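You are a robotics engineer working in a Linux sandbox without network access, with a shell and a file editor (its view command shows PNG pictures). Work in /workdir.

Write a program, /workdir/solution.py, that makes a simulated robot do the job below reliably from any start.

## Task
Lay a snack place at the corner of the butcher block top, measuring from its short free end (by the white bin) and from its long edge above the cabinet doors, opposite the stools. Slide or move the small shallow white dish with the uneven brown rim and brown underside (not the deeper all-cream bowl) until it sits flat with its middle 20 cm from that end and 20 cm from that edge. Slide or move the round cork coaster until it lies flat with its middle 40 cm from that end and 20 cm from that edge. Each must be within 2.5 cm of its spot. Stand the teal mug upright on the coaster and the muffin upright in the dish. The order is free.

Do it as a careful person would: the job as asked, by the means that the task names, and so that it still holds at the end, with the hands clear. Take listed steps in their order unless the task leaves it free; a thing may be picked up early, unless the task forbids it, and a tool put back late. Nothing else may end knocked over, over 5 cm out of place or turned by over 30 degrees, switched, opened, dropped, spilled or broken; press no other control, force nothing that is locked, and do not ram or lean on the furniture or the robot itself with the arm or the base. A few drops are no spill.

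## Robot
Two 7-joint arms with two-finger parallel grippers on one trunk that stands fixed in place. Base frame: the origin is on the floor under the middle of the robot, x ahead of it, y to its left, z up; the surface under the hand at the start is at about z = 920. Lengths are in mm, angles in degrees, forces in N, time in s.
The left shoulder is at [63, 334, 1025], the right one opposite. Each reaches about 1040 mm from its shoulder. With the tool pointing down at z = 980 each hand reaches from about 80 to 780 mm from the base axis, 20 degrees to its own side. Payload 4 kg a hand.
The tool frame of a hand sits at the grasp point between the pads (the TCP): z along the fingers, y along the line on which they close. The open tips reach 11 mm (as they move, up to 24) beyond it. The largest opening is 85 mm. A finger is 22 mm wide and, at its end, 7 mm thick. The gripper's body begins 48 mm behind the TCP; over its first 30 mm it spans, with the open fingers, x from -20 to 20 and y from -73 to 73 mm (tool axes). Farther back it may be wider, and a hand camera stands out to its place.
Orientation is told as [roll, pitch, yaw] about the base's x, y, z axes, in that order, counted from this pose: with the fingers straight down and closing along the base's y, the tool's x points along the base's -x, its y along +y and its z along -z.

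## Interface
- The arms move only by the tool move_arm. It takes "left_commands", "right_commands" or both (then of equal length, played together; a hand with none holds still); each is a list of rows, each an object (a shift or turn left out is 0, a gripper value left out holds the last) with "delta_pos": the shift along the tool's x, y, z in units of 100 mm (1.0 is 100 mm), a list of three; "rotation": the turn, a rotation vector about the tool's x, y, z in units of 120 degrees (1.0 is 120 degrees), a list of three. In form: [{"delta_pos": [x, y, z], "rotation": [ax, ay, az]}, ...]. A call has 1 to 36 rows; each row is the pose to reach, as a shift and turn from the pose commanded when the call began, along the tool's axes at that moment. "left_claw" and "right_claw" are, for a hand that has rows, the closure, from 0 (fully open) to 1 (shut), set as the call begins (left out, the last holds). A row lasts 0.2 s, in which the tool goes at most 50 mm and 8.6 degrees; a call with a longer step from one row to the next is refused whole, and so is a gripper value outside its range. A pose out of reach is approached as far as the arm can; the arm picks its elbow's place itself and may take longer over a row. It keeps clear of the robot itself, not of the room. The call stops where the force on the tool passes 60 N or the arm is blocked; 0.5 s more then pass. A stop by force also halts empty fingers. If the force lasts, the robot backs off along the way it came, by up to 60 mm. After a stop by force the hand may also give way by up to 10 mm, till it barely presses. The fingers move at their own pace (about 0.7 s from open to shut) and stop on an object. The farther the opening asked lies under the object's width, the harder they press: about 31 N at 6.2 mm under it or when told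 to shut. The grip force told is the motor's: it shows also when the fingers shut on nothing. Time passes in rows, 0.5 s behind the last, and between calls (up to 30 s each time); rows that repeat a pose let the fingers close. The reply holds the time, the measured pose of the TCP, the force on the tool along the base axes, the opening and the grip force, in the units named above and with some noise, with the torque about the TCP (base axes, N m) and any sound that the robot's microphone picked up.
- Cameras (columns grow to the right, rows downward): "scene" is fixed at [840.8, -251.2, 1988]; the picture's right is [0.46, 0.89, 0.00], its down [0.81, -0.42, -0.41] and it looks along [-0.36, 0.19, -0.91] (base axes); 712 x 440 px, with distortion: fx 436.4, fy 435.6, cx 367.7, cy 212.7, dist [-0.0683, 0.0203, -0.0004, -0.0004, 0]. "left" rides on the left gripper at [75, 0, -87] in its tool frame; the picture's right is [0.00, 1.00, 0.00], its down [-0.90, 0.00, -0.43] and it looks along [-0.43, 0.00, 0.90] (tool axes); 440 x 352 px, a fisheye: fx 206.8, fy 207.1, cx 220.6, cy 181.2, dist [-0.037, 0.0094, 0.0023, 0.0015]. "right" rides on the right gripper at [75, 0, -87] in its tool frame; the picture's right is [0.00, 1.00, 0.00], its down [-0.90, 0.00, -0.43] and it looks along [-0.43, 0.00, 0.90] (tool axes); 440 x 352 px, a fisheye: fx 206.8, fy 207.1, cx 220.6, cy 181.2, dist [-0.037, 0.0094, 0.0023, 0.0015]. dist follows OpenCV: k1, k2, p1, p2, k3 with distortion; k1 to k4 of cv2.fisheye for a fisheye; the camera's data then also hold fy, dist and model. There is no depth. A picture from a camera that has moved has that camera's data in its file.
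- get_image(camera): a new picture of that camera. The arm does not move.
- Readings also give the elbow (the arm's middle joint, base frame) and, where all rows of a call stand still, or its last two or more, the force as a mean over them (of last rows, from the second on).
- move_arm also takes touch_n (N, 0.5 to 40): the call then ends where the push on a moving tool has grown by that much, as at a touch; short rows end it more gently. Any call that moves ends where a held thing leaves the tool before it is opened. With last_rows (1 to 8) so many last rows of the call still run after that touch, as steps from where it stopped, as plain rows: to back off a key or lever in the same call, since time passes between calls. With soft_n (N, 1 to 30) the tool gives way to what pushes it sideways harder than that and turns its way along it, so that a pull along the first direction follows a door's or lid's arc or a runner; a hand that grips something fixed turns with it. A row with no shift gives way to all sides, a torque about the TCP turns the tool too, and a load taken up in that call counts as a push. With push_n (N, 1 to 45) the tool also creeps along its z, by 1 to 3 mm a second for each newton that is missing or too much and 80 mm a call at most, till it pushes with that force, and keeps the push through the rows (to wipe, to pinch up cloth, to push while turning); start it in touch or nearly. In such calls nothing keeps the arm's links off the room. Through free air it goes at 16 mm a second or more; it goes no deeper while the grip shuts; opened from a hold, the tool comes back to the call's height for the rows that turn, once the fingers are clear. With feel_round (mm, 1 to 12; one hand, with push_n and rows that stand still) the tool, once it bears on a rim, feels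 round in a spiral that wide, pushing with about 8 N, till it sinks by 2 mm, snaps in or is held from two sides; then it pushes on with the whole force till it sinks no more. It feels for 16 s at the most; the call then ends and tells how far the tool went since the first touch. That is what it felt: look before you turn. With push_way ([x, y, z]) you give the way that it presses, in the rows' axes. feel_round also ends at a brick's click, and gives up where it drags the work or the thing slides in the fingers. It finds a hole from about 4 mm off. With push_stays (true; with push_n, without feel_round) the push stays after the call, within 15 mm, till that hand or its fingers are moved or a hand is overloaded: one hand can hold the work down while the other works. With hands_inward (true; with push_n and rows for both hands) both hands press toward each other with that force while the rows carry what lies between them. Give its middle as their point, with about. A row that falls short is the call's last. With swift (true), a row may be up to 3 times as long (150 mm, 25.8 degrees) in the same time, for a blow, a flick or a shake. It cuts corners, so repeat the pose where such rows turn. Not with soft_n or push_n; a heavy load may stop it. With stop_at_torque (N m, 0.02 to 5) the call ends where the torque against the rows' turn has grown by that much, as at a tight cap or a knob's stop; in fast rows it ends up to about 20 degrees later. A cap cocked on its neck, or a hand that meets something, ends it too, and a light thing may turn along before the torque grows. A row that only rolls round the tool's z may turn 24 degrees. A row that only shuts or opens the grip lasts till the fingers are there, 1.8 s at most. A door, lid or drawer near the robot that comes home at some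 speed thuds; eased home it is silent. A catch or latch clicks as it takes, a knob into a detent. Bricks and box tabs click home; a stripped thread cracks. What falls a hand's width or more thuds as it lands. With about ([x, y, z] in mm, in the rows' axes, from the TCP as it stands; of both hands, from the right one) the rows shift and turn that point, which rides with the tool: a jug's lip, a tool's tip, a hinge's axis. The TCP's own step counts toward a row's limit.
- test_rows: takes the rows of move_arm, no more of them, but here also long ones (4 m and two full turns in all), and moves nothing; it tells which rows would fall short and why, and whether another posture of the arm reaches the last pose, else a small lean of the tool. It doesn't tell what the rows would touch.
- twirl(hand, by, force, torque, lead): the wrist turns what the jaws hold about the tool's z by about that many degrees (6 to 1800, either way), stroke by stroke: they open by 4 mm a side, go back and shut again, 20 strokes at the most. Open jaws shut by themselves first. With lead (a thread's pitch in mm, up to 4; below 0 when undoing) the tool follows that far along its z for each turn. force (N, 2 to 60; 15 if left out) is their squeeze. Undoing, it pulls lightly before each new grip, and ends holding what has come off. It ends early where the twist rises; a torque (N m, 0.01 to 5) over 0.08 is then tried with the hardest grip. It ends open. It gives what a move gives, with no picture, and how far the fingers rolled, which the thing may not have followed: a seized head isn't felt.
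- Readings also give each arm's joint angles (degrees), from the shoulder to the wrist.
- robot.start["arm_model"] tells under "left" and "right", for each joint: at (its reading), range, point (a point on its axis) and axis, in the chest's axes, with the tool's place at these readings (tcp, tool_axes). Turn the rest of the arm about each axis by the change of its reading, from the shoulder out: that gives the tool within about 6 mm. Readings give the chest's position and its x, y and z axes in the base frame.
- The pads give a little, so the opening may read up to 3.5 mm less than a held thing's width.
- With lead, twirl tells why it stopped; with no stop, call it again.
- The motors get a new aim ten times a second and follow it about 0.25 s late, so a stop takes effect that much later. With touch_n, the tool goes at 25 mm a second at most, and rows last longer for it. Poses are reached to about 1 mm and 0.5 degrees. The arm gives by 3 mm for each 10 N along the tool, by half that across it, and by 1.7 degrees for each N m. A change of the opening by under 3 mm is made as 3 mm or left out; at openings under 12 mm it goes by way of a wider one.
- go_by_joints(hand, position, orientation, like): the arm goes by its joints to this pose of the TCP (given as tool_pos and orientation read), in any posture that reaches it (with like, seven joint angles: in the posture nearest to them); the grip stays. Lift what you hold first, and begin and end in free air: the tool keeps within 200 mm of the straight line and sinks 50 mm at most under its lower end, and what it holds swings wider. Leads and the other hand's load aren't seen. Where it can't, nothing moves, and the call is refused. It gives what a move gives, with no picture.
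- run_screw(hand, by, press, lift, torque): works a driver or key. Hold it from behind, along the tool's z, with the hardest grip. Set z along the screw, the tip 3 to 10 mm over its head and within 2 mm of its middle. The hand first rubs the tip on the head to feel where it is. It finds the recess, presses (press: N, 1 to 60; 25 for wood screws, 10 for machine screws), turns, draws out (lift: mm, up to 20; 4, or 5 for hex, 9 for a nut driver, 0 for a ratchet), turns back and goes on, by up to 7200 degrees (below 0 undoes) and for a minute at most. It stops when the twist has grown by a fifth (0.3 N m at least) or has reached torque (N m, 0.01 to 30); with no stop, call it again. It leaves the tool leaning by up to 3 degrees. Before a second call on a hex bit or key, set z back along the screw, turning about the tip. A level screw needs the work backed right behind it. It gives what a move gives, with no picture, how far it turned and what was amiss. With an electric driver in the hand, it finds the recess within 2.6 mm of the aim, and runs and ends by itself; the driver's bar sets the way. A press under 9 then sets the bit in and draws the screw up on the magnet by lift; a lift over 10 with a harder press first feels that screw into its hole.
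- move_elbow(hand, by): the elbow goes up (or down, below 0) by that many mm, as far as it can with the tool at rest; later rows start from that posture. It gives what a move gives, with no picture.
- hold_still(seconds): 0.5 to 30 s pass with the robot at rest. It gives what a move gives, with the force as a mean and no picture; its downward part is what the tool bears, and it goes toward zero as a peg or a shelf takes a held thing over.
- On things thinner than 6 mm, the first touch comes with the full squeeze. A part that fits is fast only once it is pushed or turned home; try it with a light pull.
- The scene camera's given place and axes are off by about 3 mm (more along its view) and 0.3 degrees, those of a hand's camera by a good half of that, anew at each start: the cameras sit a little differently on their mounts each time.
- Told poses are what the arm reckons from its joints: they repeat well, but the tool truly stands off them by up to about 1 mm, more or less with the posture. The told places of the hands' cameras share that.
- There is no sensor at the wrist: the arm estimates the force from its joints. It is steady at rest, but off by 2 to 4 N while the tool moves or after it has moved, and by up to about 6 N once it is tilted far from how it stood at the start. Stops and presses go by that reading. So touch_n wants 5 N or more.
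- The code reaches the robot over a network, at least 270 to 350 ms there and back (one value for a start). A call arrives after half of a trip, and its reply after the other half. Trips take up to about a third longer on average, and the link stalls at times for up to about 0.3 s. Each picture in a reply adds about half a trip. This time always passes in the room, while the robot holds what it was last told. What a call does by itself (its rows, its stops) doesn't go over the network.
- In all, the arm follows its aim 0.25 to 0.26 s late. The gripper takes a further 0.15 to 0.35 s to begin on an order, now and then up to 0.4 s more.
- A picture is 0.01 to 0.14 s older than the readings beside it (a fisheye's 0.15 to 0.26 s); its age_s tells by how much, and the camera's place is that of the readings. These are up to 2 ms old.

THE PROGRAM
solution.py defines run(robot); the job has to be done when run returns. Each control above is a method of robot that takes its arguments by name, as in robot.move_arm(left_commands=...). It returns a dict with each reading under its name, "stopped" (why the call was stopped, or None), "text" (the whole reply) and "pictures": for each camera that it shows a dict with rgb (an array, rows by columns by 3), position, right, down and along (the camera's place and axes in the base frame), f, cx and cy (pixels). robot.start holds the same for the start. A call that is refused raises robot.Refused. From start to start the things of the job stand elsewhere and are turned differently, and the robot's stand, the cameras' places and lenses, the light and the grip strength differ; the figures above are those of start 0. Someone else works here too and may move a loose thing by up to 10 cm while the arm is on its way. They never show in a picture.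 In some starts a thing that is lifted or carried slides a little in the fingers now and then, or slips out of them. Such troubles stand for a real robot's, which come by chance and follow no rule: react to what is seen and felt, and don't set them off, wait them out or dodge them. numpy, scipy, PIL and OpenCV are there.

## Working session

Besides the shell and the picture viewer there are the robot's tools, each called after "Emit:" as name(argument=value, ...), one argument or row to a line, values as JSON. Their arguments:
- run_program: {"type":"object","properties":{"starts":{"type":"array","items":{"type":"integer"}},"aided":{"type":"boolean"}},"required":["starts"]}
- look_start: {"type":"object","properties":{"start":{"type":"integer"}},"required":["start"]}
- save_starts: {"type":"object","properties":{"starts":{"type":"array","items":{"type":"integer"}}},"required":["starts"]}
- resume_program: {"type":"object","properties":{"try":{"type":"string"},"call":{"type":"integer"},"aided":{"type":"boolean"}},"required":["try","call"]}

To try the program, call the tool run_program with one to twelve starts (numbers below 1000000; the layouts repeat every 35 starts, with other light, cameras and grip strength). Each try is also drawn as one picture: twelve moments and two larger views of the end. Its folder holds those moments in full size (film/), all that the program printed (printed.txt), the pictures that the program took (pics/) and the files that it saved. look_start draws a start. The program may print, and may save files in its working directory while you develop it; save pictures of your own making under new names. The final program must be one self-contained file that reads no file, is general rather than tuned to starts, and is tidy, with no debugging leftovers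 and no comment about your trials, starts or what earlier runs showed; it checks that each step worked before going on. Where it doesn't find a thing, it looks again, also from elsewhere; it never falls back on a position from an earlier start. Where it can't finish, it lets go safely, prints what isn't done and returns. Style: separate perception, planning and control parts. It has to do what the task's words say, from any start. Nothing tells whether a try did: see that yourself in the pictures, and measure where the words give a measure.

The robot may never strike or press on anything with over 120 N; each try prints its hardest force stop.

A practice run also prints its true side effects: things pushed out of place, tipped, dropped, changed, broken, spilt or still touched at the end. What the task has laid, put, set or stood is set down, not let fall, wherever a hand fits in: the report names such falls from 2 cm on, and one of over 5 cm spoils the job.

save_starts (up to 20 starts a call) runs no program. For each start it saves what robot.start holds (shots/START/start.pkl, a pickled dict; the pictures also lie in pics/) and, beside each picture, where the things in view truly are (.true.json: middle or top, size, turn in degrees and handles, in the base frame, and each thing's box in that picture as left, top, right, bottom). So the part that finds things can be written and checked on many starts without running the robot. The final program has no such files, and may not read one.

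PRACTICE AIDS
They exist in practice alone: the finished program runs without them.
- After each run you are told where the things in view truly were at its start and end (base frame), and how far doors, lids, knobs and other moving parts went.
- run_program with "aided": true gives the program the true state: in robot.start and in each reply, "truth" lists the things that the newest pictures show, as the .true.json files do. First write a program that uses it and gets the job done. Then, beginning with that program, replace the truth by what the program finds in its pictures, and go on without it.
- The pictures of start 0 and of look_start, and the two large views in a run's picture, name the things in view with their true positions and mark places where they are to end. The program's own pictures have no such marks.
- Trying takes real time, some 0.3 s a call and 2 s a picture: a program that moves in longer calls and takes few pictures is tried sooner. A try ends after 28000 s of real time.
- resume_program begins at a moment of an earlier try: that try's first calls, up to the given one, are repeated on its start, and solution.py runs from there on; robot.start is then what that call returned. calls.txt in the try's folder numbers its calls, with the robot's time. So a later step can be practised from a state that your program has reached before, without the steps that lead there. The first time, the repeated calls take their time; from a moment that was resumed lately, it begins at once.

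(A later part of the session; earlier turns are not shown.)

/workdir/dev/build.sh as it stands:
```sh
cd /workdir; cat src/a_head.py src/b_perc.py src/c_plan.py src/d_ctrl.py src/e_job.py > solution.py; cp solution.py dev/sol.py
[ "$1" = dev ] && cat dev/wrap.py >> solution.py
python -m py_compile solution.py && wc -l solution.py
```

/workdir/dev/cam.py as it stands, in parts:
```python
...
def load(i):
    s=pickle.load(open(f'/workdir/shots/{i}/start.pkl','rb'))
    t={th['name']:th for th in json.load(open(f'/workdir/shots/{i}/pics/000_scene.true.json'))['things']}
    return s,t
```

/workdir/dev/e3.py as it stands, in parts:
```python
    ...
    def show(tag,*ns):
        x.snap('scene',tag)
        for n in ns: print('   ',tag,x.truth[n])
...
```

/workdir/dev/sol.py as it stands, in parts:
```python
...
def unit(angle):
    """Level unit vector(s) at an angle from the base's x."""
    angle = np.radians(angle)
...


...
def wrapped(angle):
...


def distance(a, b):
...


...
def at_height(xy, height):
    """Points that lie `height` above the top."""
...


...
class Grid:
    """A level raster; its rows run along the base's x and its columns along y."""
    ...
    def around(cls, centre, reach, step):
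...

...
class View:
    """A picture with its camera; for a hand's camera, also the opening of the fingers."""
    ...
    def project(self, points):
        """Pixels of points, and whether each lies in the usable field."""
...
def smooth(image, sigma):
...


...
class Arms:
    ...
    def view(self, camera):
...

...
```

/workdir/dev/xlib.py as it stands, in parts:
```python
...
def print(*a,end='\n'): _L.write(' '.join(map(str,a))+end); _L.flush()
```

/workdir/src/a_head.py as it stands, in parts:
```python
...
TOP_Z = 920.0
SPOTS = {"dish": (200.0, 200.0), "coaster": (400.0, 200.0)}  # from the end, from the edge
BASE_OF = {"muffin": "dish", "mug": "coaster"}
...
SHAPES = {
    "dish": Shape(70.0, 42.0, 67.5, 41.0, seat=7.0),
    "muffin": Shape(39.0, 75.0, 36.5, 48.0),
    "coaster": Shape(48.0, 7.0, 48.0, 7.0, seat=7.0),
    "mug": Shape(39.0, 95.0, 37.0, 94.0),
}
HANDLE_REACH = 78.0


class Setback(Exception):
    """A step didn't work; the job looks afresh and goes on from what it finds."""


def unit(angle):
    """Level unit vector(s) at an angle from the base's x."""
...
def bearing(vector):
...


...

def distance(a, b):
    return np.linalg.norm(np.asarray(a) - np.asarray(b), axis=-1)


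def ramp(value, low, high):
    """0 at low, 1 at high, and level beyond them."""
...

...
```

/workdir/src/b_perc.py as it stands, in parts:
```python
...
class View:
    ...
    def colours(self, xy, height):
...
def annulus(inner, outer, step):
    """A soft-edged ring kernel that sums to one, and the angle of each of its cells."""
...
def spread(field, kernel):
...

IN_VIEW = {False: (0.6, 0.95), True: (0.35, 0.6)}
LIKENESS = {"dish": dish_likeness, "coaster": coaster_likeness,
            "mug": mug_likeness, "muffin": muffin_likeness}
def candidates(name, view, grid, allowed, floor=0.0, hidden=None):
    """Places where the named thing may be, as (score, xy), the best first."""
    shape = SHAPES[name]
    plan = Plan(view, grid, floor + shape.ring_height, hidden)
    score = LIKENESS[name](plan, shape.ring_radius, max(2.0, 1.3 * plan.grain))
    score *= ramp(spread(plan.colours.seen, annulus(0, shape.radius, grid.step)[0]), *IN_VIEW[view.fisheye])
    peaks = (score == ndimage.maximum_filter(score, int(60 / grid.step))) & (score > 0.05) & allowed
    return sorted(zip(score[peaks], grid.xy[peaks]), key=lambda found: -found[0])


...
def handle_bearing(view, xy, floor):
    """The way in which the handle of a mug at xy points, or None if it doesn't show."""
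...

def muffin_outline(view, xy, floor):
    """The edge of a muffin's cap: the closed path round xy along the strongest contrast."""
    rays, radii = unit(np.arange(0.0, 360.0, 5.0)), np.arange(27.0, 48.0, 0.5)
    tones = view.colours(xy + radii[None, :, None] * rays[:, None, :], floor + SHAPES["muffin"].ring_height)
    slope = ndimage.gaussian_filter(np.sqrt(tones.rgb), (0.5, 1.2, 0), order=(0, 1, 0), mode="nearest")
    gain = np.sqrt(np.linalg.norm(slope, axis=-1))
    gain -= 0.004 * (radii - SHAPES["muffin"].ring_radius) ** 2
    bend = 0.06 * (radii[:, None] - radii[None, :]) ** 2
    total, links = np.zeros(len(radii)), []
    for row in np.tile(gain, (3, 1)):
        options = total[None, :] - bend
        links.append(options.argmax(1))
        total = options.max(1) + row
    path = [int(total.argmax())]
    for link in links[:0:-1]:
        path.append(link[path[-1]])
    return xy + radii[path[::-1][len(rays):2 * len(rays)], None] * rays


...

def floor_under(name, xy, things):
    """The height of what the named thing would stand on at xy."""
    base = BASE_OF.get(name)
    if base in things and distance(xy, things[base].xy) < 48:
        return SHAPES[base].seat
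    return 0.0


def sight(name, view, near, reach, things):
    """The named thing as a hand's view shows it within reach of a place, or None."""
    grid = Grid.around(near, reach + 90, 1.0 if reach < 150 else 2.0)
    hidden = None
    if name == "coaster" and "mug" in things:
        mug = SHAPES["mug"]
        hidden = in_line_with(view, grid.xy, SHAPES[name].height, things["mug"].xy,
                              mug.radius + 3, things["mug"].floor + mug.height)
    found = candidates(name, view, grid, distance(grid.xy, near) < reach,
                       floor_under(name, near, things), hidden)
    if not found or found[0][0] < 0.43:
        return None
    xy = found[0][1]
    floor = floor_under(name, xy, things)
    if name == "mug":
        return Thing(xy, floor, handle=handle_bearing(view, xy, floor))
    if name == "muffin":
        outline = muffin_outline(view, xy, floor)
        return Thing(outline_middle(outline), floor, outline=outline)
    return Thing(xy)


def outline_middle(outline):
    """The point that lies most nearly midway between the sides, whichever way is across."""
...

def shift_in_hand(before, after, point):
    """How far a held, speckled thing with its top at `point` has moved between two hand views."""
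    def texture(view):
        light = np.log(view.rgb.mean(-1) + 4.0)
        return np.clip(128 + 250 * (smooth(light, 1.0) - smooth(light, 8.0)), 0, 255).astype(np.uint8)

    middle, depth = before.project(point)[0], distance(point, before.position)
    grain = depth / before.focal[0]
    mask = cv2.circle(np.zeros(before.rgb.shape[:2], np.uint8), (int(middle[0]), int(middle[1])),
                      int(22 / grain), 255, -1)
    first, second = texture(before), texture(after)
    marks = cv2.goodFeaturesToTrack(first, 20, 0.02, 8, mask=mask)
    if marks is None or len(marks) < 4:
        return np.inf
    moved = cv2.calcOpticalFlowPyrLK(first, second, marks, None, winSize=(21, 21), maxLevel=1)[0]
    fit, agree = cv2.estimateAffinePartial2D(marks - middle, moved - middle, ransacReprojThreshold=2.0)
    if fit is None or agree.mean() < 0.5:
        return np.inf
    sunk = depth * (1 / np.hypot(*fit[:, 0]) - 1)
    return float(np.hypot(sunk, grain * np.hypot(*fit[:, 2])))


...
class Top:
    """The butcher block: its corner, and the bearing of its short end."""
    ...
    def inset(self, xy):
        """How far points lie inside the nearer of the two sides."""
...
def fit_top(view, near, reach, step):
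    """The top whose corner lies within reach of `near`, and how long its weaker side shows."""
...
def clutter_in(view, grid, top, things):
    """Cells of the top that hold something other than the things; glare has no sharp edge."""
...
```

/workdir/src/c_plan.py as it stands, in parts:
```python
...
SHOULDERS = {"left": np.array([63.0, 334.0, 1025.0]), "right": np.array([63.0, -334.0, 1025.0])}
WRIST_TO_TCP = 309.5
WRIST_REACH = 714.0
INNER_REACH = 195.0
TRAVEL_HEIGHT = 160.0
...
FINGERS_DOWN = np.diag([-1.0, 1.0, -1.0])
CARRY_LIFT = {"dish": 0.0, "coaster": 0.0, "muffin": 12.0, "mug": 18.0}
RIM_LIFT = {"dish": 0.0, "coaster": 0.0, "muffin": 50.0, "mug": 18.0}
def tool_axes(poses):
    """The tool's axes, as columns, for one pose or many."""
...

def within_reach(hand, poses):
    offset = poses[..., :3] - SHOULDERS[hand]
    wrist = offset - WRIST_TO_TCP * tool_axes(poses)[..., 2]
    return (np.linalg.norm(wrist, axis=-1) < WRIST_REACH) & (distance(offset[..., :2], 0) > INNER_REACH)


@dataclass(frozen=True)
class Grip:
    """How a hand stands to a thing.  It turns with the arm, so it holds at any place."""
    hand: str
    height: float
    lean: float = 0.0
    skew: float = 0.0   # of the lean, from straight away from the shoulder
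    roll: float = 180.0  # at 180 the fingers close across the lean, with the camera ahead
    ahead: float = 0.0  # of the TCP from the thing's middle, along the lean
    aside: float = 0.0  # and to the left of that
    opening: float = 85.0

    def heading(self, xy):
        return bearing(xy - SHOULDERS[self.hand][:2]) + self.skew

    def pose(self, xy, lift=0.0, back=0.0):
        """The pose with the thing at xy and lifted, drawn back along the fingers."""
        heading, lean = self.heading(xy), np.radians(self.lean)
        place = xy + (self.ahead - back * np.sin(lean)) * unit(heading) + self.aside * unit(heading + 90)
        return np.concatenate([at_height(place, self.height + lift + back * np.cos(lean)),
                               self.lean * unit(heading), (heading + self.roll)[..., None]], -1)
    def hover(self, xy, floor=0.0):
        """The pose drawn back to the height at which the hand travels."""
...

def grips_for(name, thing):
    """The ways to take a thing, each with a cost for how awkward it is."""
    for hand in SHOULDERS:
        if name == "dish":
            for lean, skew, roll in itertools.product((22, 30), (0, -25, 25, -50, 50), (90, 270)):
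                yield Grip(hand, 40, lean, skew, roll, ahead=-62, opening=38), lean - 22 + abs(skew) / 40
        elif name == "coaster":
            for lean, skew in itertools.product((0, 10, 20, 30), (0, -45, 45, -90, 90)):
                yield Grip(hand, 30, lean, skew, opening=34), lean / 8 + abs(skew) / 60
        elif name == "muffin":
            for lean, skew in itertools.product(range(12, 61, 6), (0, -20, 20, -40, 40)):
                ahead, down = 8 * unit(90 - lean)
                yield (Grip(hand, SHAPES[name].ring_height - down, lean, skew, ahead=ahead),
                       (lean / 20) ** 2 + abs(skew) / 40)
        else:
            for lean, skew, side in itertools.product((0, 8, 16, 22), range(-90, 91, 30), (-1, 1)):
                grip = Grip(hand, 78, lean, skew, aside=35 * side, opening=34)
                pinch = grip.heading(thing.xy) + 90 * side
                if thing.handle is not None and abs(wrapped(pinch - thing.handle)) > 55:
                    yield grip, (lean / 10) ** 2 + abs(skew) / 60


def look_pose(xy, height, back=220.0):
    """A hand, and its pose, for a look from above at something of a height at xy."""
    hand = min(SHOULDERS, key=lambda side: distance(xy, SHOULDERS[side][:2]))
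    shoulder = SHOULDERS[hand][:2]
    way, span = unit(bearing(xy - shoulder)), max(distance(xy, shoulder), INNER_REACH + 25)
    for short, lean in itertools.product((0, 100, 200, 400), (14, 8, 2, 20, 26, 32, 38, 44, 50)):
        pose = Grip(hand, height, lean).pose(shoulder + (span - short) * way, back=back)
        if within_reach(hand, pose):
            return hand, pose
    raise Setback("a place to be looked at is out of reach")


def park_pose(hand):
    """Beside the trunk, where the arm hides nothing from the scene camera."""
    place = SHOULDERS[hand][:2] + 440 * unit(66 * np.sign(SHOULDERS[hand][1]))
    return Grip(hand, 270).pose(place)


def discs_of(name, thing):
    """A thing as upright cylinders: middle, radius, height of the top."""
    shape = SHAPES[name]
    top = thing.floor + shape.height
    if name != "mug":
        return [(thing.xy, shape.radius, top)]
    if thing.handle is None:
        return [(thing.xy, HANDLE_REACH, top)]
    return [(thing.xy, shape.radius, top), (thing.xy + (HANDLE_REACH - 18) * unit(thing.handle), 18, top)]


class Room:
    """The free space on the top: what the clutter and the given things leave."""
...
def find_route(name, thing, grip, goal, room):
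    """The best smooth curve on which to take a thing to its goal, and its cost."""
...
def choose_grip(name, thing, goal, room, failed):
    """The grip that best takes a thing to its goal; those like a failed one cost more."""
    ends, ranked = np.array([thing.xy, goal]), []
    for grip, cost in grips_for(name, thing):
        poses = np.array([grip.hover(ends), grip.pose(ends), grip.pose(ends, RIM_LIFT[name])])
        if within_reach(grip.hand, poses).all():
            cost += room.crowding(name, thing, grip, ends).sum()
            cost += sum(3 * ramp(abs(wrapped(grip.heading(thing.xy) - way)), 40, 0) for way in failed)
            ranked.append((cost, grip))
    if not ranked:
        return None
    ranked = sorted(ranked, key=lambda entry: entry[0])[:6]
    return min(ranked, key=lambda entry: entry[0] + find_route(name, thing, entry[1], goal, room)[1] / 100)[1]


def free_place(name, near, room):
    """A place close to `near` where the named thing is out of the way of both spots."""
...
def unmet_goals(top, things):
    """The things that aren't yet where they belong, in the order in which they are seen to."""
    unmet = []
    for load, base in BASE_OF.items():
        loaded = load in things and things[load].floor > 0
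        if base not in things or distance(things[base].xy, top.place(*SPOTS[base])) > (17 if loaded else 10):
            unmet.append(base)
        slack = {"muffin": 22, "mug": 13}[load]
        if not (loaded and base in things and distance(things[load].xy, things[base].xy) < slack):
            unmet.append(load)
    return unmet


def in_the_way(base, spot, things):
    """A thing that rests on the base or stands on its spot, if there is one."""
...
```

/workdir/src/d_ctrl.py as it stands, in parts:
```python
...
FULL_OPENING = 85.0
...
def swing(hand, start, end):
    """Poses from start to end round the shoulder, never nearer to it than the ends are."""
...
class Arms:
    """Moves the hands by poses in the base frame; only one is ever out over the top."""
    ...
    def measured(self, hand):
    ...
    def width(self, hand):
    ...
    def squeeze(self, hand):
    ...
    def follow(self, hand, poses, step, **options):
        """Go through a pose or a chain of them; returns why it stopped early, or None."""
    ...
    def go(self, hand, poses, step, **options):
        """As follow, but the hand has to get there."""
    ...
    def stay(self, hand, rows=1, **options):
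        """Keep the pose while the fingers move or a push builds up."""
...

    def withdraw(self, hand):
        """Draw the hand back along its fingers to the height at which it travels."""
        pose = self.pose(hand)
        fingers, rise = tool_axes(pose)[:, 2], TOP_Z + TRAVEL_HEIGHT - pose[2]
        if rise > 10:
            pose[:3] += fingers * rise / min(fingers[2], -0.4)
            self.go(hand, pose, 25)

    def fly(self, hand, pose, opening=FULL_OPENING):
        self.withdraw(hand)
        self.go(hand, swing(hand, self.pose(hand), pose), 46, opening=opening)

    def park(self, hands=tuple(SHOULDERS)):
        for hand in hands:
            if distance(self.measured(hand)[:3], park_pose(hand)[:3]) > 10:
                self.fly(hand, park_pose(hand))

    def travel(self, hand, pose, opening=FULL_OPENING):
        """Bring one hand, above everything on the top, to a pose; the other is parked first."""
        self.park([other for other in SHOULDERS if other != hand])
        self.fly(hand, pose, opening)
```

```bash
cd /workdir && cat > dev/t18.py <<'EOF'
import sys,glob,pickle,time,os; sys.path.insert(0,'dev')
from sol import *
np.set_printoptions(precision=2,suppress=True,linewidth=200)
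D=[d for d in pickle.load(open('dev/mv2.pkl','rb')) if d['r']>150]
CHIPS=np.array([(-1,3,74),(11,13,70),(22,-10,70),(-11,-22,71),(2,-13,75),(-22,11,66),(-16,21,63),(19,-32,54),(33,-10,57)],float)
def fit_chips(view, xy, floor):
    C=CHIPS[:NC]
    grain=view.grain(xy,floor+60); light=np.log(view.rgb[...,0]+8)
    dark=np.clip(smooth(light,S2/grain)-smooth(light,1.2/grain),-0.05,HI)
    turns=np.arange(0,360,4.); places=Grid.around(xy,RE,1.0).xy.reshape(-1,2)
    layout=C[:,:1]*unit(turns)[:,None]+C[:,1:2]*unit(turns+90)[:,None]
    px,_=view.project(at_height(places[:,None,None]+layout,floor+C[:,2]))
    val=ndimage.map_coordinates(dark,[px[...,1],px[...,0]],order=1).mean(-1)/HI-PR*distance(places,xy)[:,None]**2
    i,j=np.unravel_index(val.argmax(),val.shape)
    other=val[:,np.abs(wrapped(2*(turns-turns[j])))>50].max()
    return turns[j],places[i],val[i,j],other
RE=10
for NC,S2,HI,PR in [(7,6,.3,0.001),(7,6,.4,0.001),(7,4,.3,0.001),(9,6,.3,0.001),(9,4,.3,0.001)]:
    R=[]
    for d in D:
        y,xy,sc,o=fit_chips(View(d['pic'],85.),d['xy'],0.)
        R.append((wrapped(y-d['yaw']),distance(xy,d['p']),sc,o,d['r'],d['obl']))
    R=np.array(R); ok=np.abs(R[:,0])<12
    print(NC,S2,HI,PR,len(R),'ok',ok.mean().round(3),'xy',np.percentile(R[ok,1],[50,90,100]),'score ok',np.percentile(R[ok,2],[0,3,10,50]),'other',np.percentile(R[ok,3],[50,95,100]))
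    print(R[~ok])
EOF
python dev/t18.py
```

```text
7 6 0.3 0.001 322 ok 0.984 xy [2.24 3.61 7.07] score ok [0.27 0.6  0.78 0.98] other [0.39 0.5  0.64]
[[ -56.     17.      0.37    0.29  323.18   64.78]
 [  34.     17.26    0.43    0.35  264.8    49.21]
 [-172.      9.49    0.19    0.14  417.88   46.79]
 [ -57.      1.41    0.26    0.22  389.41   44.95]
 [ -57.      1.41    0.26    0.25  389.65   44.94]]
7 6 0.4 0.001 322 ok 0.984 xy [2.24 3.61 7.07] score ok [0.2  0.56 0.74 0.93] other [0.35 0.46 0.53]
[[ -56.     17.      0.29    0.21  323.18   64.78]
 [  38.     17.46    0.4     0.29  264.8    49.21]
 [-172.      9.49    0.14    0.08  417.88   46.79]
 [ -57.      1.41    0.23    0.19  389.41   44.95]
 [ -57.      1.41    0.24    0.21  389.65   44.94]]
7 4 0.3 0.001 322 ok 0.984 xy [2.24 3.61 7.07] score ok [0.22 0.6  0.78 0.97] other [0.4  0.49 0.52]
[[ -56.     17.      0.32    0.26  323.18   64.78]
 [  38.     16.49    0.43    0.38  264.8    49.21]
 [-176.      9.85    0.16    0.12  417.88   46.79]
 [ -57.      1.41    0.26    0.21  389.41   44.95]
 [ -57.      1.41    0.27    0.24  389.65   44.94]]
9 6 0.3 0.001 322 ok 0.988 xy [2.24 3.61 6.71] score ok [0.21 0.54 0.71 0.89] other [0.4  0.51 0.63]
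[[132.     9.85   0.33   0.28 323.18  64.78]
 [174.     4.24   0.31   0.2  370.6   52.85]
 [ 34.    17.26   0.33   0.27 264.8   49.21]
 [ 56.    11.4    0.18   0.17 417.88  46.79]]
9 4 0.3 0.001 322 ok 0.988 xy [2.24 3.61 6.71] score ok [0.17 0.52 0.71 0.88] other [0.38 0.46 0.52]
[[132.    10.3    0.28   0.25 323.18  64.78]
 [174.     4.24   0.3    0.2  370.6   52.85]
 [ 38.    16.49   0.33   0.27 264.8   49.21]
 [ 12.    11.18   0.14   0.12 417.88  46.79]]
```

```bash
cd /workdir && cp -r src dev/src_v1 && python - <<'EOF'
import re
def sub(path, old, new, count=1):
    s=open(path).read(); assert old in s, (path, old[:60]); open(path,'w').write(s.replace(old,new,count))
def between(path, a, b, new):
    s=open(path).read(); i=s.index(a); j=s.index(b,i) if b else len(s); open(path,'w').write(s[:i]+new+s[j:])

# head
sub('src/a_head.py','HANDLE_REACH = 78.0\n','''HANDLE_REACH = 78.0

# The muffin in its own frame: the chips on its cap, and the two ways across the cap in which
# its sides bear flat on the pads, each as a bearing and the opening that holds it gently.
MUFFIN_CHIPS = np.array([(-1, 3, 74), (11, 13, 70), (22, -10, 70), (-11, -22, 71),
                         (2, -13, 75), (-22, 11, 66), (-16, 21, 63)], float)
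MUFFIN_SPANS = ((112.0, 64.7), (12.0, 62.3))
''')
sub('src/a_head.py','def distance(a, b):','''def skewness(a, b):
    """The angle between two lines with the given bearings."""
    return np.abs(wrapped(2 * (a - b))) / 2


def distance(a, b):''')

# perception
P='src/b_perc.py'
sub(P,'IN_VIEW = {False: (0.6, 0.95), True: (0.35, 0.6)}\n','')
sub(P,'''    score *= ramp(spread(plan.colours.seen, annulus(0, shape.radius, grid.step)[0]), *IN_VIEW[view.fisheye])
''','''    in_view = spread(plan.colours.seen, annulus(0, shape.radius, grid.step)[0])
    score *= ramp(in_view, 0.35, 0.6) if view.fisheye else ramp(in_view, 0.6, 0.95)
''')
between(P,'def muffin_outline','def floor_under','''def fit_chips(view, near, floor):
    """A muffin's middle and turn by the pattern of its chips; no turn if that doesn't show."""
    light, grain = np.log(view.rgb[..., 0] + 8.0), view.grain(near, floor + 60)
    dark = np.clip((smooth(light, 4.0 / grain) - smooth(light, 1.2 / grain)) / 0.3, -0.15, 1)
    turns, places = np.arange(0.0, 360.0, 4.0), Grid.around(near, 10.0, 1.0).xy.reshape(-1, 2)
    x, y, z = MUFFIN_CHIPS.T
    pattern = x[:, None] * unit(turns)[:, None] + y[:, None] * unit(turns + 90)[:, None]
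    pixels, _ = view.project(at_height(places[:, None, None] + pattern, floor + z))
    score = ndimage.map_coordinates(dark, [pixels[..., 1], pixels[..., 0]], order=1).mean(-1)
    score -= 0.001 * distance(places, near)[:, None] ** 2
    place, turn = np.unravel_index(score.argmax(), score.shape)
    return (places[place], float(turns[turn])) if score.max() > 0.55 else (near, None)


@dataclass(frozen=True)
class Thing:
    """Where a thing stands, on how high a floor, and how a mug or a muffin is turned."""
    xy: np.ndarray
    floor: float = 0.0
    turn: float = None


''')
between(P,'    if name == "mug":\n        return Thing(xy, floor, handle','def shift_in_hand','''    if name == "mug":
        return Thing(xy, floor, handle_bearing(view, xy, floor))
    if name == "muffin":
        xy, turn = fit_chips(view, xy, floor)
        return Thing(xy, floor, turn)
    return Thing(xy)


''')

# planning
C='src/c_plan.py'
sub(C,'''WRIST_TO_TCP = 309.5
WRIST_REACH = 714.0
''','''UPPER_ARM, FOREARM, WRIST_TO_TCP = 420.0, 314.0, 309.5
WRIST_REACH = (260.0, 714.0)
''')
between(C,'def within_reach','@dataclass','''def wrist_of(hand, poses):
    """Where the wrist is, from the shoulder."""
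    return poses[..., :3] - SHOULDERS[hand] - WRIST_TO_TCP * tool_axes(poses)[..., 2]


def within_reach(hand, poses):
    span = distance(wrist_of(hand, poses), 0)
    outside = distance(poses[..., :2], SHOULDERS[hand][:2]) > INNER_REACH
    return outside & (span > WRIST_REACH[0]) & (span < WRIST_REACH[1])


def plain_posture(hand, pose):
    """About the joint angles with which an untwisted arm, its elbow up, holds a pose."""
    side = 1 if hand == "right" else -1
    azimuth, wrist = bearing(pose[:2] - SHOULDERS[hand][:2]), wrist_of(hand, pose)
    out, up = wrist[:2] @ unit(azimuth), wrist[2]
    bend = (out ** 2 + up ** 2 - UPPER_ARM ** 2 - FOREARM ** 2) / (2 * UPPER_ARM * FOREARM)
    elbow = np.degrees(np.arccos(np.clip(bend, -1, 1)))
    shoulder = bearing([up, out]) - bearing([UPPER_ARM, 0] + FOREARM * unit(elbow))
    wrist_bend = 180 - pose[3:5] @ unit(azimuth) - shoulder - elbow
    return np.array([side * azimuth, shoulder, 0, elbow, 0, wrist_bend, side * (pose[5] - azimuth - 180)])


''')
sub(C,'''    opening: float = 85.0
''','''    opening: float = 85.0
    closed: float = 0.0
''')
between(C,'def grips_for','def look_pose','''def dish_grips(hand, thing):
    """Pinches of the near wall, leaning as that wall does."""
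    for lean, skew, roll in itertools.product((22, 30), (0, -25, 25, -50, 50), (90, 270)):
        yield Grip(hand, 40, lean, skew, roll, ahead=-62, opening=38), lean - 22 + abs(skew) / 40


def coaster_grips(hand, thing):
    """Both fingertips on its face, a little apart."""
    for lean, skew in itertools.product((0, 10, 20, 30), (0, -45, 45, -90, 90)):
        yield Grip(hand, 30, lean, skew, opening=34), lean / 8 + abs(skew) / 60


def muffin_grips(hand, thing):
    """Across the cap at its widest level, best along one of its two firm spans."""
    for lean, skew in itertools.product(range(12, 61, 6), range(-60, 61, 10)):
        grip = Grip(hand, SHAPES["muffin"].ring_height + 2, lean, skew, closed=63.5)
        askew = 0.0
        if thing.turn is not None:
            across = grip.heading(thing.xy) + 90 - thing.turn
            askew, closed = min((skewness(across, way), closed) for way, closed in MUFFIN_SPANS)
            grip = replace(grip, closed=closed)
        yield grip, (lean / 20) ** 2 + abs(skew) / 40 + (askew / 8) ** 2


def mug_grips(hand, thing):
    """Pinches of the rim, away from the handle."""
    for lean, skew, side in itertools.product((0, 8, 16, 22), range(-90, 91, 30), (-1, 1)):
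        grip = Grip(hand, 78, lean, skew, aside=35 * side, opening=34)
        pinch = grip.heading(thing.xy) + 90 * side
        if thing.turn is not None and abs(wrapped(pinch - thing.turn)) > 55:
            yield grip, (lean / 10) ** 2 + abs(skew) / 60


# The ways to take each thing, each with a cost for how awkward it is.
GRIPS = {"dish": dish_grips, "coaster": coaster_grips, "muffin": muffin_grips, "mug": mug_grips}


''')
sub(C,'thing.handle is None','thing.turn is None'); sub(C,'unit(thing.handle)','unit(thing.turn)')
sub(C,'''    for grip, cost in grips_for(name, thing):
''','''    for grip, cost in itertools.chain(*(GRIPS[name](hand, thing) for hand in SHOULDERS)):
''')
sub(C,'''    return min(ranked, key=lambda entry: entry[0] + find_route(name, thing, entry[1], goal, room)[1] / 100)[1]
''','''    costs = [cost + find_route(name, thing, grip, goal, room)[1] / 100 for cost, grip in ranked]
    return ranked[int(np.argmin(costs))][1]
''')
sub(C,'slack = {"muffin": 22, "mug": 13}[load]','slack = {"muffin": 16, "mug": 13}[load]')

# control
D='src/d_ctrl.py'
between(D,'    def withdraw','    def park','''    def withdraw(self, hand):
        """Draw the hand back along its fingers to the height at which it travels."""
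        for _ in range(6):
            pose = self.pose(hand)
            fingers, rise = tool_axes(pose)[:, 2], TOP_Z + TRAVEL_HEIGHT - pose[2]
            if rise < 12:
                return
            pose[:3] += fingers * rise / min(fingers[2], -0.4)
            if self.follow(hand, pose, 25):
                break
        raise Setback(f"the {hand} hand didn't come clear")

    def go_by_joints(self, hand, pose):
        """Go to a pose in the arm's plain posture, which undoes what rows have twisted."""
        turn = Rotation.from_matrix(tool_axes(pose) @ FINGERS_DOWN).as_euler("xyz", degrees=True)
        try:
            self.reading = self.robot.go_by_joints(hand=hand, position=pose[:3].tolist(),
                                                   orientation=turn.tolist(),
                                                   like=plain_posture(hand, pose).tolist())
        except self.robot.Refused:
            self.go(hand, swing(hand, self.pose(hand), pose), 46)
        self.aims[hand] = pose
        if self.reading["stopped"]:
            raise Setback(f"the {hand} arm was stopped on its way: {self.reading['stopped']}")

    def fly(self, hand, pose, opening=FULL_OPENING):
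        """Go round the shoulder to a pose, in legs that are each nearly straight."""
        self.withdraw(hand)
        path = swing(hand, self.pose(hand), pose)
        sweep = np.ptp(bearing(path[:, :2] - SHOULDERS[hand][:2]))
        for stop in np.linspace(0, len(path) - 1, int(sweep // 65) + 2).astype(int)[1:]:
            self.go_by_joints(hand, path[stop])
        self.go(hand, pose, 25, opening=opening)

''')
EOF
cat > src/e_job.py <<'EOF'
# ======================================================================================
# The job
# ======================================================================================

MAX_ROUNDS = 20
LAST_LOOK = {"dish": 60.0, "muffin": 60.0, "coaster": 35.0, "mug": 55.0}  # short of the grip
WAITING_DISTANCE = 145.0  # from the middle of a base, where a carried thing is still clear of it
GOAL_WORDS = {"dish": "the dish on its spot", "muffin": "the muffin upright in the dish",
              "coaster": "the coaster on its spot", "mug": "the mug upright on the coaster"}


class Lookout:
    """Keeps track of where the top and the things are, and points the cameras to find out."""

    def __init__(self, arms):
        self.arms = arms
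        self.top = self.grid = self.clutter = None
        self.things = {}

    def look_at(self, xy, height, **options):
        hand, pose = look_pose(xy, height, **options)
        self.arms.travel(hand, pose)
        return self.arms.view(hand)

    def find_top(self, scene):
        """Measure the corner from close by, trying along the edge if it isn't where it seemed."""
        shoulder = SHOULDERS["left"][:2]
        rough, _ = fit_top(scene, shoulder + [200, 50], 350.0, 5.0)
        guesses = [rough.corner] + [shoulder + [200, left] for left in (100, 300, -100)]
        for guess in guesses:
            for _ in range(3):
                view = self.look_at(Top(guess, 0.0).place(150, 130), 0.0, back=260.0)
                top, shown = fit_top(view, guess, 160.0, 2.0)
                if shown < 120:
                    break
                if distance(top.corner, guess) < 40:
                    return top
                guess = top.corner
        raise Setback("the corner of the top wasn't found")

    def locate(self, name, guesses):
        """Find a thing with a hand's camera: at the guesses, or else anywhere on the top."""
        sweep = [self.top.place(end, edge) for edge in (170, 470) for end in (200, 480, 760, 1040)]
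        self.things.pop(name, None)
        for guess in [*guesses, *sweep]:
            view = self.look_at(guess, SHAPES[name].ring_height)
            thing = sight(name, view, guess, 220, self.things)
            if thing and distance(thing.xy, guess) > 50:
                view = self.look_at(thing.xy, SHAPES[name].ring_height)
            thing = thing and sight(name, view, thing.xy, 30, self.things)
            if thing:
                self.things[name] = thing
                return

    def covered(self, name):
        """Whether this is the coaster with the mug on it."""
        return name == "coaster" and "mug" in self.things and self.things["mug"].floor > 0

    def unmoved(self, name, found):
        """Whether the scene camera's candidates bear out where a thing is known to be."""
        if name not in self.things:
            return False
        gaps = [(score, distance(xy, self.things[name].xy)) for score, xy in found]
        if self.covered(name):
            return not any(score > 0.65 and gap > 25 for score, gap in gaps)
        return any(score > 0.3 and gap < 25 for score, gap in gaps)

    def survey(self):
        """Look over the whole top, and closely at each thing that isn't where it was known to be."""
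        self.arms.park()
        scene = self.arms.view("scene")
        self.top = self.top or self.find_top(scene)
        corners = np.array([self.top.place(end, edge) for end in (-80, 1250) for edge in (-80, 800)])
        grid = Grid(corners.min(0), corners.max(0), 2.0)
        for name in SHAPES:
            found = candidates(name, scene, grid, self.top.inset(grid.xy) > 0)[:2]
            if not self.unmoved(name, found):
                known = [(0.5, self.things[name].xy)] if name in self.things else []
                self.locate(name, [xy for _, xy in sorted(found + known, key=lambda guess: -guess[0])])
        self.settle()
        self.grid = Grid(corners.min(0), corners.max(0), 4.0)
        self.clutter = clutter_in(scene, self.grid, self.top, self.things)

    def settle(self):
        """Work out anew which things stand on their bases."""
        for name, thing in self.things.items():
            self.things[name] = replace(thing, floor=floor_under(name, thing.xy, self.things))

    def inspect(self):
        """Measure every thing again from close by."""
        for name in list(self.things):
            if not self.covered(name):
                self.locate(name, [self.things[name].xy])
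        self.settle()

    def confirm(self, name, view):
        """Refine a thing's place from a view; it has to stand about as it was taken to."""
        old = self.things.pop(name)
        new = sight(name, view, old.xy, 16, self.things)
        if new is None:
            raise Setback(f"the {name} is no longer where it was seen")
        if name == "muffin" and new.turn is not None and (
                old.turn is None or skewness(new.turn, old.turn) > 15):
            self.things[name] = new
            raise Setback("the muffin is turned otherwise than it seemed")
        self.things[name] = replace(new, turn=old.turn)
        return self.things[name]

    def confirm_base(self, load, view):
        """See that the base is still there, by the view of the hand that carries its load."""
        base = BASE_OF[load]
        near, others = self.things[base].xy, {k: v for k, v in self.things.items() if k != load}
        if sight(base, view, near, 15, others):
            return
        scene = self.arms.view("scene")
        if not sight(base, scene, near, 25, others) and any(
                sight(base, each, near, 130, others) for each in (view, scene)):
            del self.things[base]
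            raise Setback(f"the {base} is no longer where it was seen")

    def room(self, *leave_out):
        things = {name: thing for name, thing in self.things.items() if name not in leave_out}
        return Room(self.top, self.grid, self.clutter, things)


class Move:
    """Takes one thing to a goal with one grip."""

    def __init__(self, arms, lookout, name, goal, grip, room):
        self.arms, self.lookout = arms, lookout
        self.name, self.goal, self.grip, self.room = name, goal, grip, room
        self.hand, self.thing = grip.hand, lookout.things[name]
        self.touched = False

    def run(self):
        self.arms.travel(self.hand, self.grip.hover(self.thing.xy, self.thing.floor), self.grip.opening)
        try:
            self.close_in()
            route, _ = find_route(self.name, self.thing, self.grip, self.goal, self.room)
            self.touched = True
            self.take()
            self.bring(route)
        finally:
            self.arms.stay(self.hand, opening=self.grip.opening)
            self.arms.withdraw(self.hand)

    def close_in(self):
        """Look at the thing from the hover and again from just short of the grip."""
        for back in (LAST_LOOK[self.name], LAST_LOOK[self.name] - 8):
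            self.thing = self.lookout.confirm(self.name, self.arms.view(self.hand))
            self.arms.go(self.hand, self.grip.pose(self.thing.xy, self.thing.floor, back), 20)

    def reach_in(self):
        pose = self.grip.pose(self.thing.xy, self.thing.floor)
        self.arms.follow(self.hand, pose, 10, touch_n=8)
        if distance(self.arms.measured(self.hand)[:3], pose[:3]) > 6:
            raise Setback(f"the fingers met something on their way to the {self.name}")

    def take(self):
        """Shut the fingers on a wall of the thing."""
        self.reach_in()
        self.arms.stay(self.hand, opening=self.grip.closed)
        if not self.holds():
            raise Setback(f"the fingers didn't get the {self.name}'s wall")

    def holds(self):
        return 2.5 < self.arms.width(self.hand) < 14

    def bring(self, route, step=22, **options):
        """Slide the thing along the route, the hand staying at the height at which it is."""
        poses = self.grip.pose(route[1:])
        poses[:, 2] = self.arms.measured(self.hand)[2]
        self.arms.go(self.hand, poses, step, **options)


class Drag(Move):
    """Presses the fingertips on a flat thing and draws it along."""

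    def push(self):
        down = tool_axes(self.grip.pose(self.thing.xy)).T @ [0.0, 0.0, -1.0]
        return {"push_n": 10, "push_way": down.tolist()}

    def take(self):
        self.arms.go(self.hand, self.grip.pose(self.thing.xy, 12.0), 10)
        if not self.arms.follow(self.hand, self.grip.pose(self.thing.xy, -5.0), 3, touch_n=6):
            raise Setback(f"the fingertips didn't meet the {self.name}")
        self.arms.stay(self.hand, 6, **self.push())

    def bring(self, route):
        super().bring(route, 18, **self.push())
        self.arms.go(self.hand, self.arms.pose(self.hand) + 15 * UP, 8)


class Carry(Move):
    """Carries a thing low over the top, and rises only to clear the rim of its base."""

    def bring(self, route):
        start, end = self.thing.floor, floor_under(self.name, self.goal, self.lookout.things)
        low = start + CARRY_LIFT[self.name]
        high = low if start == end else RIM_LIFT[self.name]
        try:
            self.haul(route[:1], low, 6)
            self.check_hold()
            if end > start:
                route = self.approach_base(route, low)
            if high > low:
                self.haul(route[:1], high, 14)
                self.check_hold()
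        except Setback:
            self.set_down(start)
            raise
        self.haul(route[1:], high, 26)
        self.set_down(end)

    def approach_base(self, route, lift):
        """Go till just short of the base and look at it; returns the way that is left."""
        last = max(np.argmax(distance(route, self.goal) < WAITING_DISTANCE) - 1, 0)
        self.haul(route[:last + 1], lift, 26)
        self.lookout.confirm_base(self.name, self.check_hold())
        return np.linspace(route[last], self.goal, 8)

    def haul(self, places, lift, step):
        """Take the thing through places, going on after a stop if it is still held."""
        poses = self.grip.pose(places, lift)
        for _ in range(4):
            self.arms.follow(self.hand, poses, step)
            if not self.holds():
                raise Setback(f"the {self.name} slipped out of the fingers")
            gaps = distance(poses[:, :3], self.arms.measured(self.hand)[:3])
            if gaps[-1] < 4:
                return
            poses = poses[min(gaps.argmin() + 1, len(poses) - 1):]
        raise Setback(f"the {self.name} couldn't be taken along its way")

    def check_hold(self):
        """See that the thing sits in the fingers as it should; returns the hand's view."""
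        return self.arms.view(self.hand)

    def resting_pose(self, floor):
        pose = self.arms.pose(self.hand)
        pose[2] = TOP_Z + self.grip.height + floor
        return pose

    def set_down(self, floor):
        """Lower the thing till it meets what lies at the height `floor`."""
        rest = self.resting_pose(floor)
        for _ in range(2):
            if self.holds() and self.arms.pose(self.hand)[2] > rest[2] + 3:
                self.arms.follow(self.hand, rest - 12 * UP, 2.5, touch_n=5)


class GentleCarry(Carry):
    """Carries a soft thing, held just hard enough to bear it and watched for slipping."""

    first_view = None

    def take(self):
        self.reach_in()
        self.close_to(self.grip.closed)
        if self.arms.squeeze(self.hand) < 2.2:
            self.close_to(self.arms.width(self.hand) - 3.5)
        if not self.holds():
            raise Setback(f"the fingers didn't get the {self.name}")
        self.first_view = self.arms.view(self.hand)

    def close_to(self, opening):
        """Close the fingers, and wait till the thing has settled between them."""
        self.arms.stay(self.hand, opening=opening)
        for _ in range(6):
            before = self.arms.squeeze(self.hand)
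            if not self.arms.stay(self.hand, 2) and abs(self.arms.squeeze(self.hand) - before) < 1:
                return

    def holds(self):
        return self.arms.squeeze(self.hand) > 0.9

    def slip(self, view):
        top = at_height(self.thing.xy, self.thing.floor + SHAPES[self.name].height - 5)
        return shift_in_hand(self.first_view, view, top)

    def check_hold(self):
        view = self.arms.view(self.hand)
        if self.slip(view) > 6:
            raise Setback(f"the {self.name} shifted in the fingers")
        return view

    def set_down(self, floor):
        """It is too soft to be felt landing, so it is lowered by measure, less what it slipped."""
        if self.holds():
            rest = self.resting_pose(floor + min(self.slip(self.arms.view(self.hand)), 10.0))
            self.arms.follow(self.hand, rest, 8)


MOVES = {"dish": Move, "coaster": Drag, "mug": Carry, "muffin": GentleCarry}


class Job:
    """Sees to one thing after another, always going on from what the cameras show."""

    def __init__(self, robot):
        self.arms = Arms(robot)
        self.lookout = Lookout(self.arms)
        self.failed_ways = {name: [] for name in SHAPES}

    def unmet(self):
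        top = self.lookout.top
        return unmet_goals(top, self.lookout.things) if top else list(SHAPES)

    def run(self):
        """Look, see to the next thing that is out of place, and so on till all is checked."""
        checked = False
        for _ in range(MAX_ROUNDS):
            try:
                self.lookout.survey()
                if self.advance():
                    checked = False
                elif checked:
                    return
                else:
                    self.lookout.inspect()
                    checked = True
            except Setback as setback:
                print(f"Looking afresh: {setback}.")
                checked = False

    def advance(self):
        """Make the next move; False if there is none that can be made."""
        things, top = self.lookout.things, self.lookout.top
        unmet = self.unmet()
        for name in unmet:
            if name not in things or BASE_OF.get(name) in unmet:
                continue
            goal = things[BASE_OF[name]].xy if name in BASE_OF else top.place(*SPOTS[name])
            blocker = in_the_way(name, goal, things) if name in SPOTS else None
            if blocker:
                name, goal = blocker, free_place(blocker, things[blocker].xy, self.lookout.room(blocker))
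            if self.move(name, goal):
                return True
        return False

    def move(self, name, goal):
        """Move a thing to a goal, or toward it if no one grip reaches both places."""
        thing = self.lookout.things[name]
        on_base = thing.floor > 0 or floor_under(name, goal, self.lookout.things) > 0
        room = self.lookout.room(name, BASE_OF[name] if on_base else None)
        grip = choose_grip(name, thing, goal, room, self.failed_ways[name])
        if grip is None:
            room = self.lookout.room(name)
            goal = free_place(name, (thing.xy + goal) / 2, room)
            grip = choose_grip(name, thing, goal, room, self.failed_ways[name])
        if grip is None:
            return False
        move = MOVES[name](self.arms, self.lookout, name, goal, grip, room)
        try:
            move.run()
        except Setback:
            if move.touched:
                self.failed_ways[name].append(grip.heading(thing.xy))
                del self.lookout.things[name]
            raise
        self.lookout.locate(name, [goal])
        return True


def run(robot):
    job = Job(robot)
    job.run()
    try:
        job.arms.park()
    except Setback as setback:
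        print(f"The hands aren't parked: {setback}.")
    unmet = job.unmet()
    print("Not done: " + "; ".join(GOAL_WORDS[name] for name in unmet) + "." if unmet
          else "The snack place is laid.")
EOF
sed -i 's/^FINGERS_DOWN = .*/&\nUP = np.array([0.0, 0.0, 1.0, 0.0, 0.0, 0.0])/' src/c_plan.py
cat > dev/wrap.py <<'EOF'


# ---- practice logging only
import pickle as _pk
_run=run
def run(robot):
    np.set_printoptions(precision=1,suppress=True,linewidth=200)
    L=open('log.txt','w'); truth={}; snaps=[]; last={'t':0}
    def log(*a): L.write(' '.join(map(str,a))+'\n'); L.flush()
    TN=dict(dish='game dish',coaster='coaster',mug='mug',muffin='muffin')
    def note(r):
        t=r.get('truth')
        for th in ((t['things'] if isinstance(t,dict) else t) if t else []): truth[th['name']]=th
    def txy(n):
        if TN[n] not in truth: return np.zeros(2)
        t=truth[TN[n]]; c=np.array(t['centre'][:2]); return c-19.5*unit(t['yaw']) if n=='mug' else c
    note(robot.start)
    J=lambda r,h:[round(x) for x in r[h+'_joint angles']]
    class P:
        start=robot.start; Refused=robot.Refused; n=0
        def move_arm(s,**k):
            r=robot.move_arm(**k); note(r); s.n+=1; h='left' if 'left_commands' in k else 'right'
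            cur=last.get('name'); t=truth.get(TN.get(cur),None)
            log(f"  #{s.n} t={r['time_s']} {h} rows={len(k[h+'_commands'])}",{a:(round(b,2) if isinstance(b,float) else b) for a,b in k.items() if 'commands' not in a and a!='push_way'},r[h+'_tool_pos'],'F',r[h+'_wrist_force'],'w',r[h+'_width'],r[h+'_finger_force'],'j3',J(r,h)[2],(f"| {cur} {txy(cur)} z{t['centre'][2]} tilt{t['tilt']} yaw{t['yaw']}" if t else ''),('STOP '+r['stopped'][:75]) if r['stopped'] else '',('SHORT '+r['text'][r['text'].index('out of reach')-30:][:150].replace('\n',' ')) if 'out of reach' in r['text'] else '', 'SOUND '+str(r.get('sound') or r.get('sounds')) if (r.get('sound') or r.get('sounds')) else '')
            last['w']=r[h+'_width']; return r
        def go_by_joints(s,**k):
            h=k['hand']; s.n+=1
            try: r=robot.go_by_joints(**k)
            except robot.Refused as e: log(f'  #{s.n} REFUSED',h,np.array(k['position']),np.array(k['like']),str(e)[:200]); raise
            note(r); log(f"  #{s.n} t={r['time_s']} {h} joints",r[h+'_tool_pos'],'off',round(float(distance(r[h+'_tool_pos'],k['position'])),1),J(r,h),'like',[round(x) for x in k['like']],('STOP '+r['stopped'][:75]) if r['stopped'] else ''); return r
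        def get_image(s,camera):
            r=robot.get_image(camera=camera); note(r); s.n+=1
            snaps.append(dict(tag=f"#{s.n} {last.get('name')}",cam=camera,pic=r['pictures'][camera],truth=dict(truth),opening=last.get('w'))); log(f'  #{s.n} picture',camera,len(snaps)-1); return r
    g=globals()
    def wrap(n,f):
        o=g[n]
        def w(*a,**k): r=o(*a,**k); f(r,*a,**k); return r
        g[n]=w
    wrap('candidates',lambda r,n,v,*a,**k: log('cand',n,[(round(float(s),2),(xy-txy(n)).round().tolist()) for s,xy in r[:3]]))
    wrap('sight',lambda r,n,*a: r and log('sight',n,r.xy,'err',r.xy-txy(n),'floor',r.floor,'turn',r.turn,truth.get(TN[n],{}).get('yaw')))
    wrap('fit_top',lambda r,*a: log('top',r))
    wrap('shift_in_hand',lambda r,*a: log('SHIFT',round(r,1)))
    def gr(r,n,th,goal,*a): last['name']=n; log('GRIP',n,th.xy,goal,r and (r.hand,r.lean,r.skew,r.roll,r.aside,r.closed),'rel',r and th.turn is not None and round((th.turn-r.heading(th.xy))%180))
    wrap('choose_grip',gr)
    import builtins
    g['print']=lambda *a:(log('PRINT',*a),builtins.print(*[str(x)[:110] for x in a]))
    try: _run(P())
    finally: _pk.dump(snaps,open('snaps.pkl','wb'))
EOF
bash dev/build.sh dev; cat dev/p1.py
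```

```text
1267 solution.py
import sys,time; sys.path.insert(0,'dev')
from cam import load
from sol import *
TN=dict(dish='game dish',coaster='coaster',mug='mug',muffin='muffin')
def true_xy(t,n):
    c=np.array(t[TN[n]]['centre'][:2]); return c-19.5*unit(t['mug']['yaw']) if n=='mug' else c
ims=[]
for i in range(35):
    s,t=load(i); v=View(s['pictures']['scene']); tx,ty,_=t['butcher block top']['top']; c=np.array([tx-510,ty+730]); top=Top(c,0.)
    things={n:Thing(true_xy(t,n),handle=t['mug']['yaw'] if n=='mug' else None) for n in SHAPES}
    g=Grid(c+(-50,-1150),c+(700,50),4.0); m=clutter_in(v,g,top,things); m&=(g.xy[...,0]>c[0]+285)&((g.xy[...,1]<c[1]-730)|(g.xy[...,0]>c[0]+620))
    g2=Grid(c+(-50,-1150),c+(700,50),3.2); im=v.colours(g2.xy,0).rgb.astype(np.uint8).copy(); out=[]; t0=time.time()
    for n,col in zip(SHAPES,[(0,0,255),(255,0,0),(0,0,0),(0,255,0)]):
        goal=things[BASE_OF[n]].xy if n in BASE_OF else top.place(*SPOTS[n])
        assert n not in SPOTS or not in_the_way(n,goal,things),(i,n)
        room=Room(top,g,m,{k:x for k,x in things.items() if k not in(n,BASE_OF.get(n))})
        gr=choose_grip(n,things[n],goal,room,[])
        if gr is None: out.append(n+' NONE'); continue
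        r,cost=find_route(n,things[n],gr,goal,room); cr=room.crowding(n,things[n],gr,r)
        out.append(f'{n} {gr.hand[0]} L{gr.lean} s{gr.skew} c{cr[0]:.0f}/{cr.max():.0f}/{cr[-1]:.0f}')
        cv2.polylines(im,[np.stack(g2.cell(r)[::-1],-1).astype(np.int32)],False,col,2)
        things[n]=Thing(goal,7. if n in BASE_OF else 0.)
    print(i,' | '.join(out),round(time.time()-t0,1)); cv2.putText(im,str(i),(2,16),0,.6,(255,255,255),2); ims.append(im)
cv2.imwrite('dev/s.png',np.vstack([np.hstack(ims[j:j+5]) for j in range(0,35,5)])[...,::-1])
```

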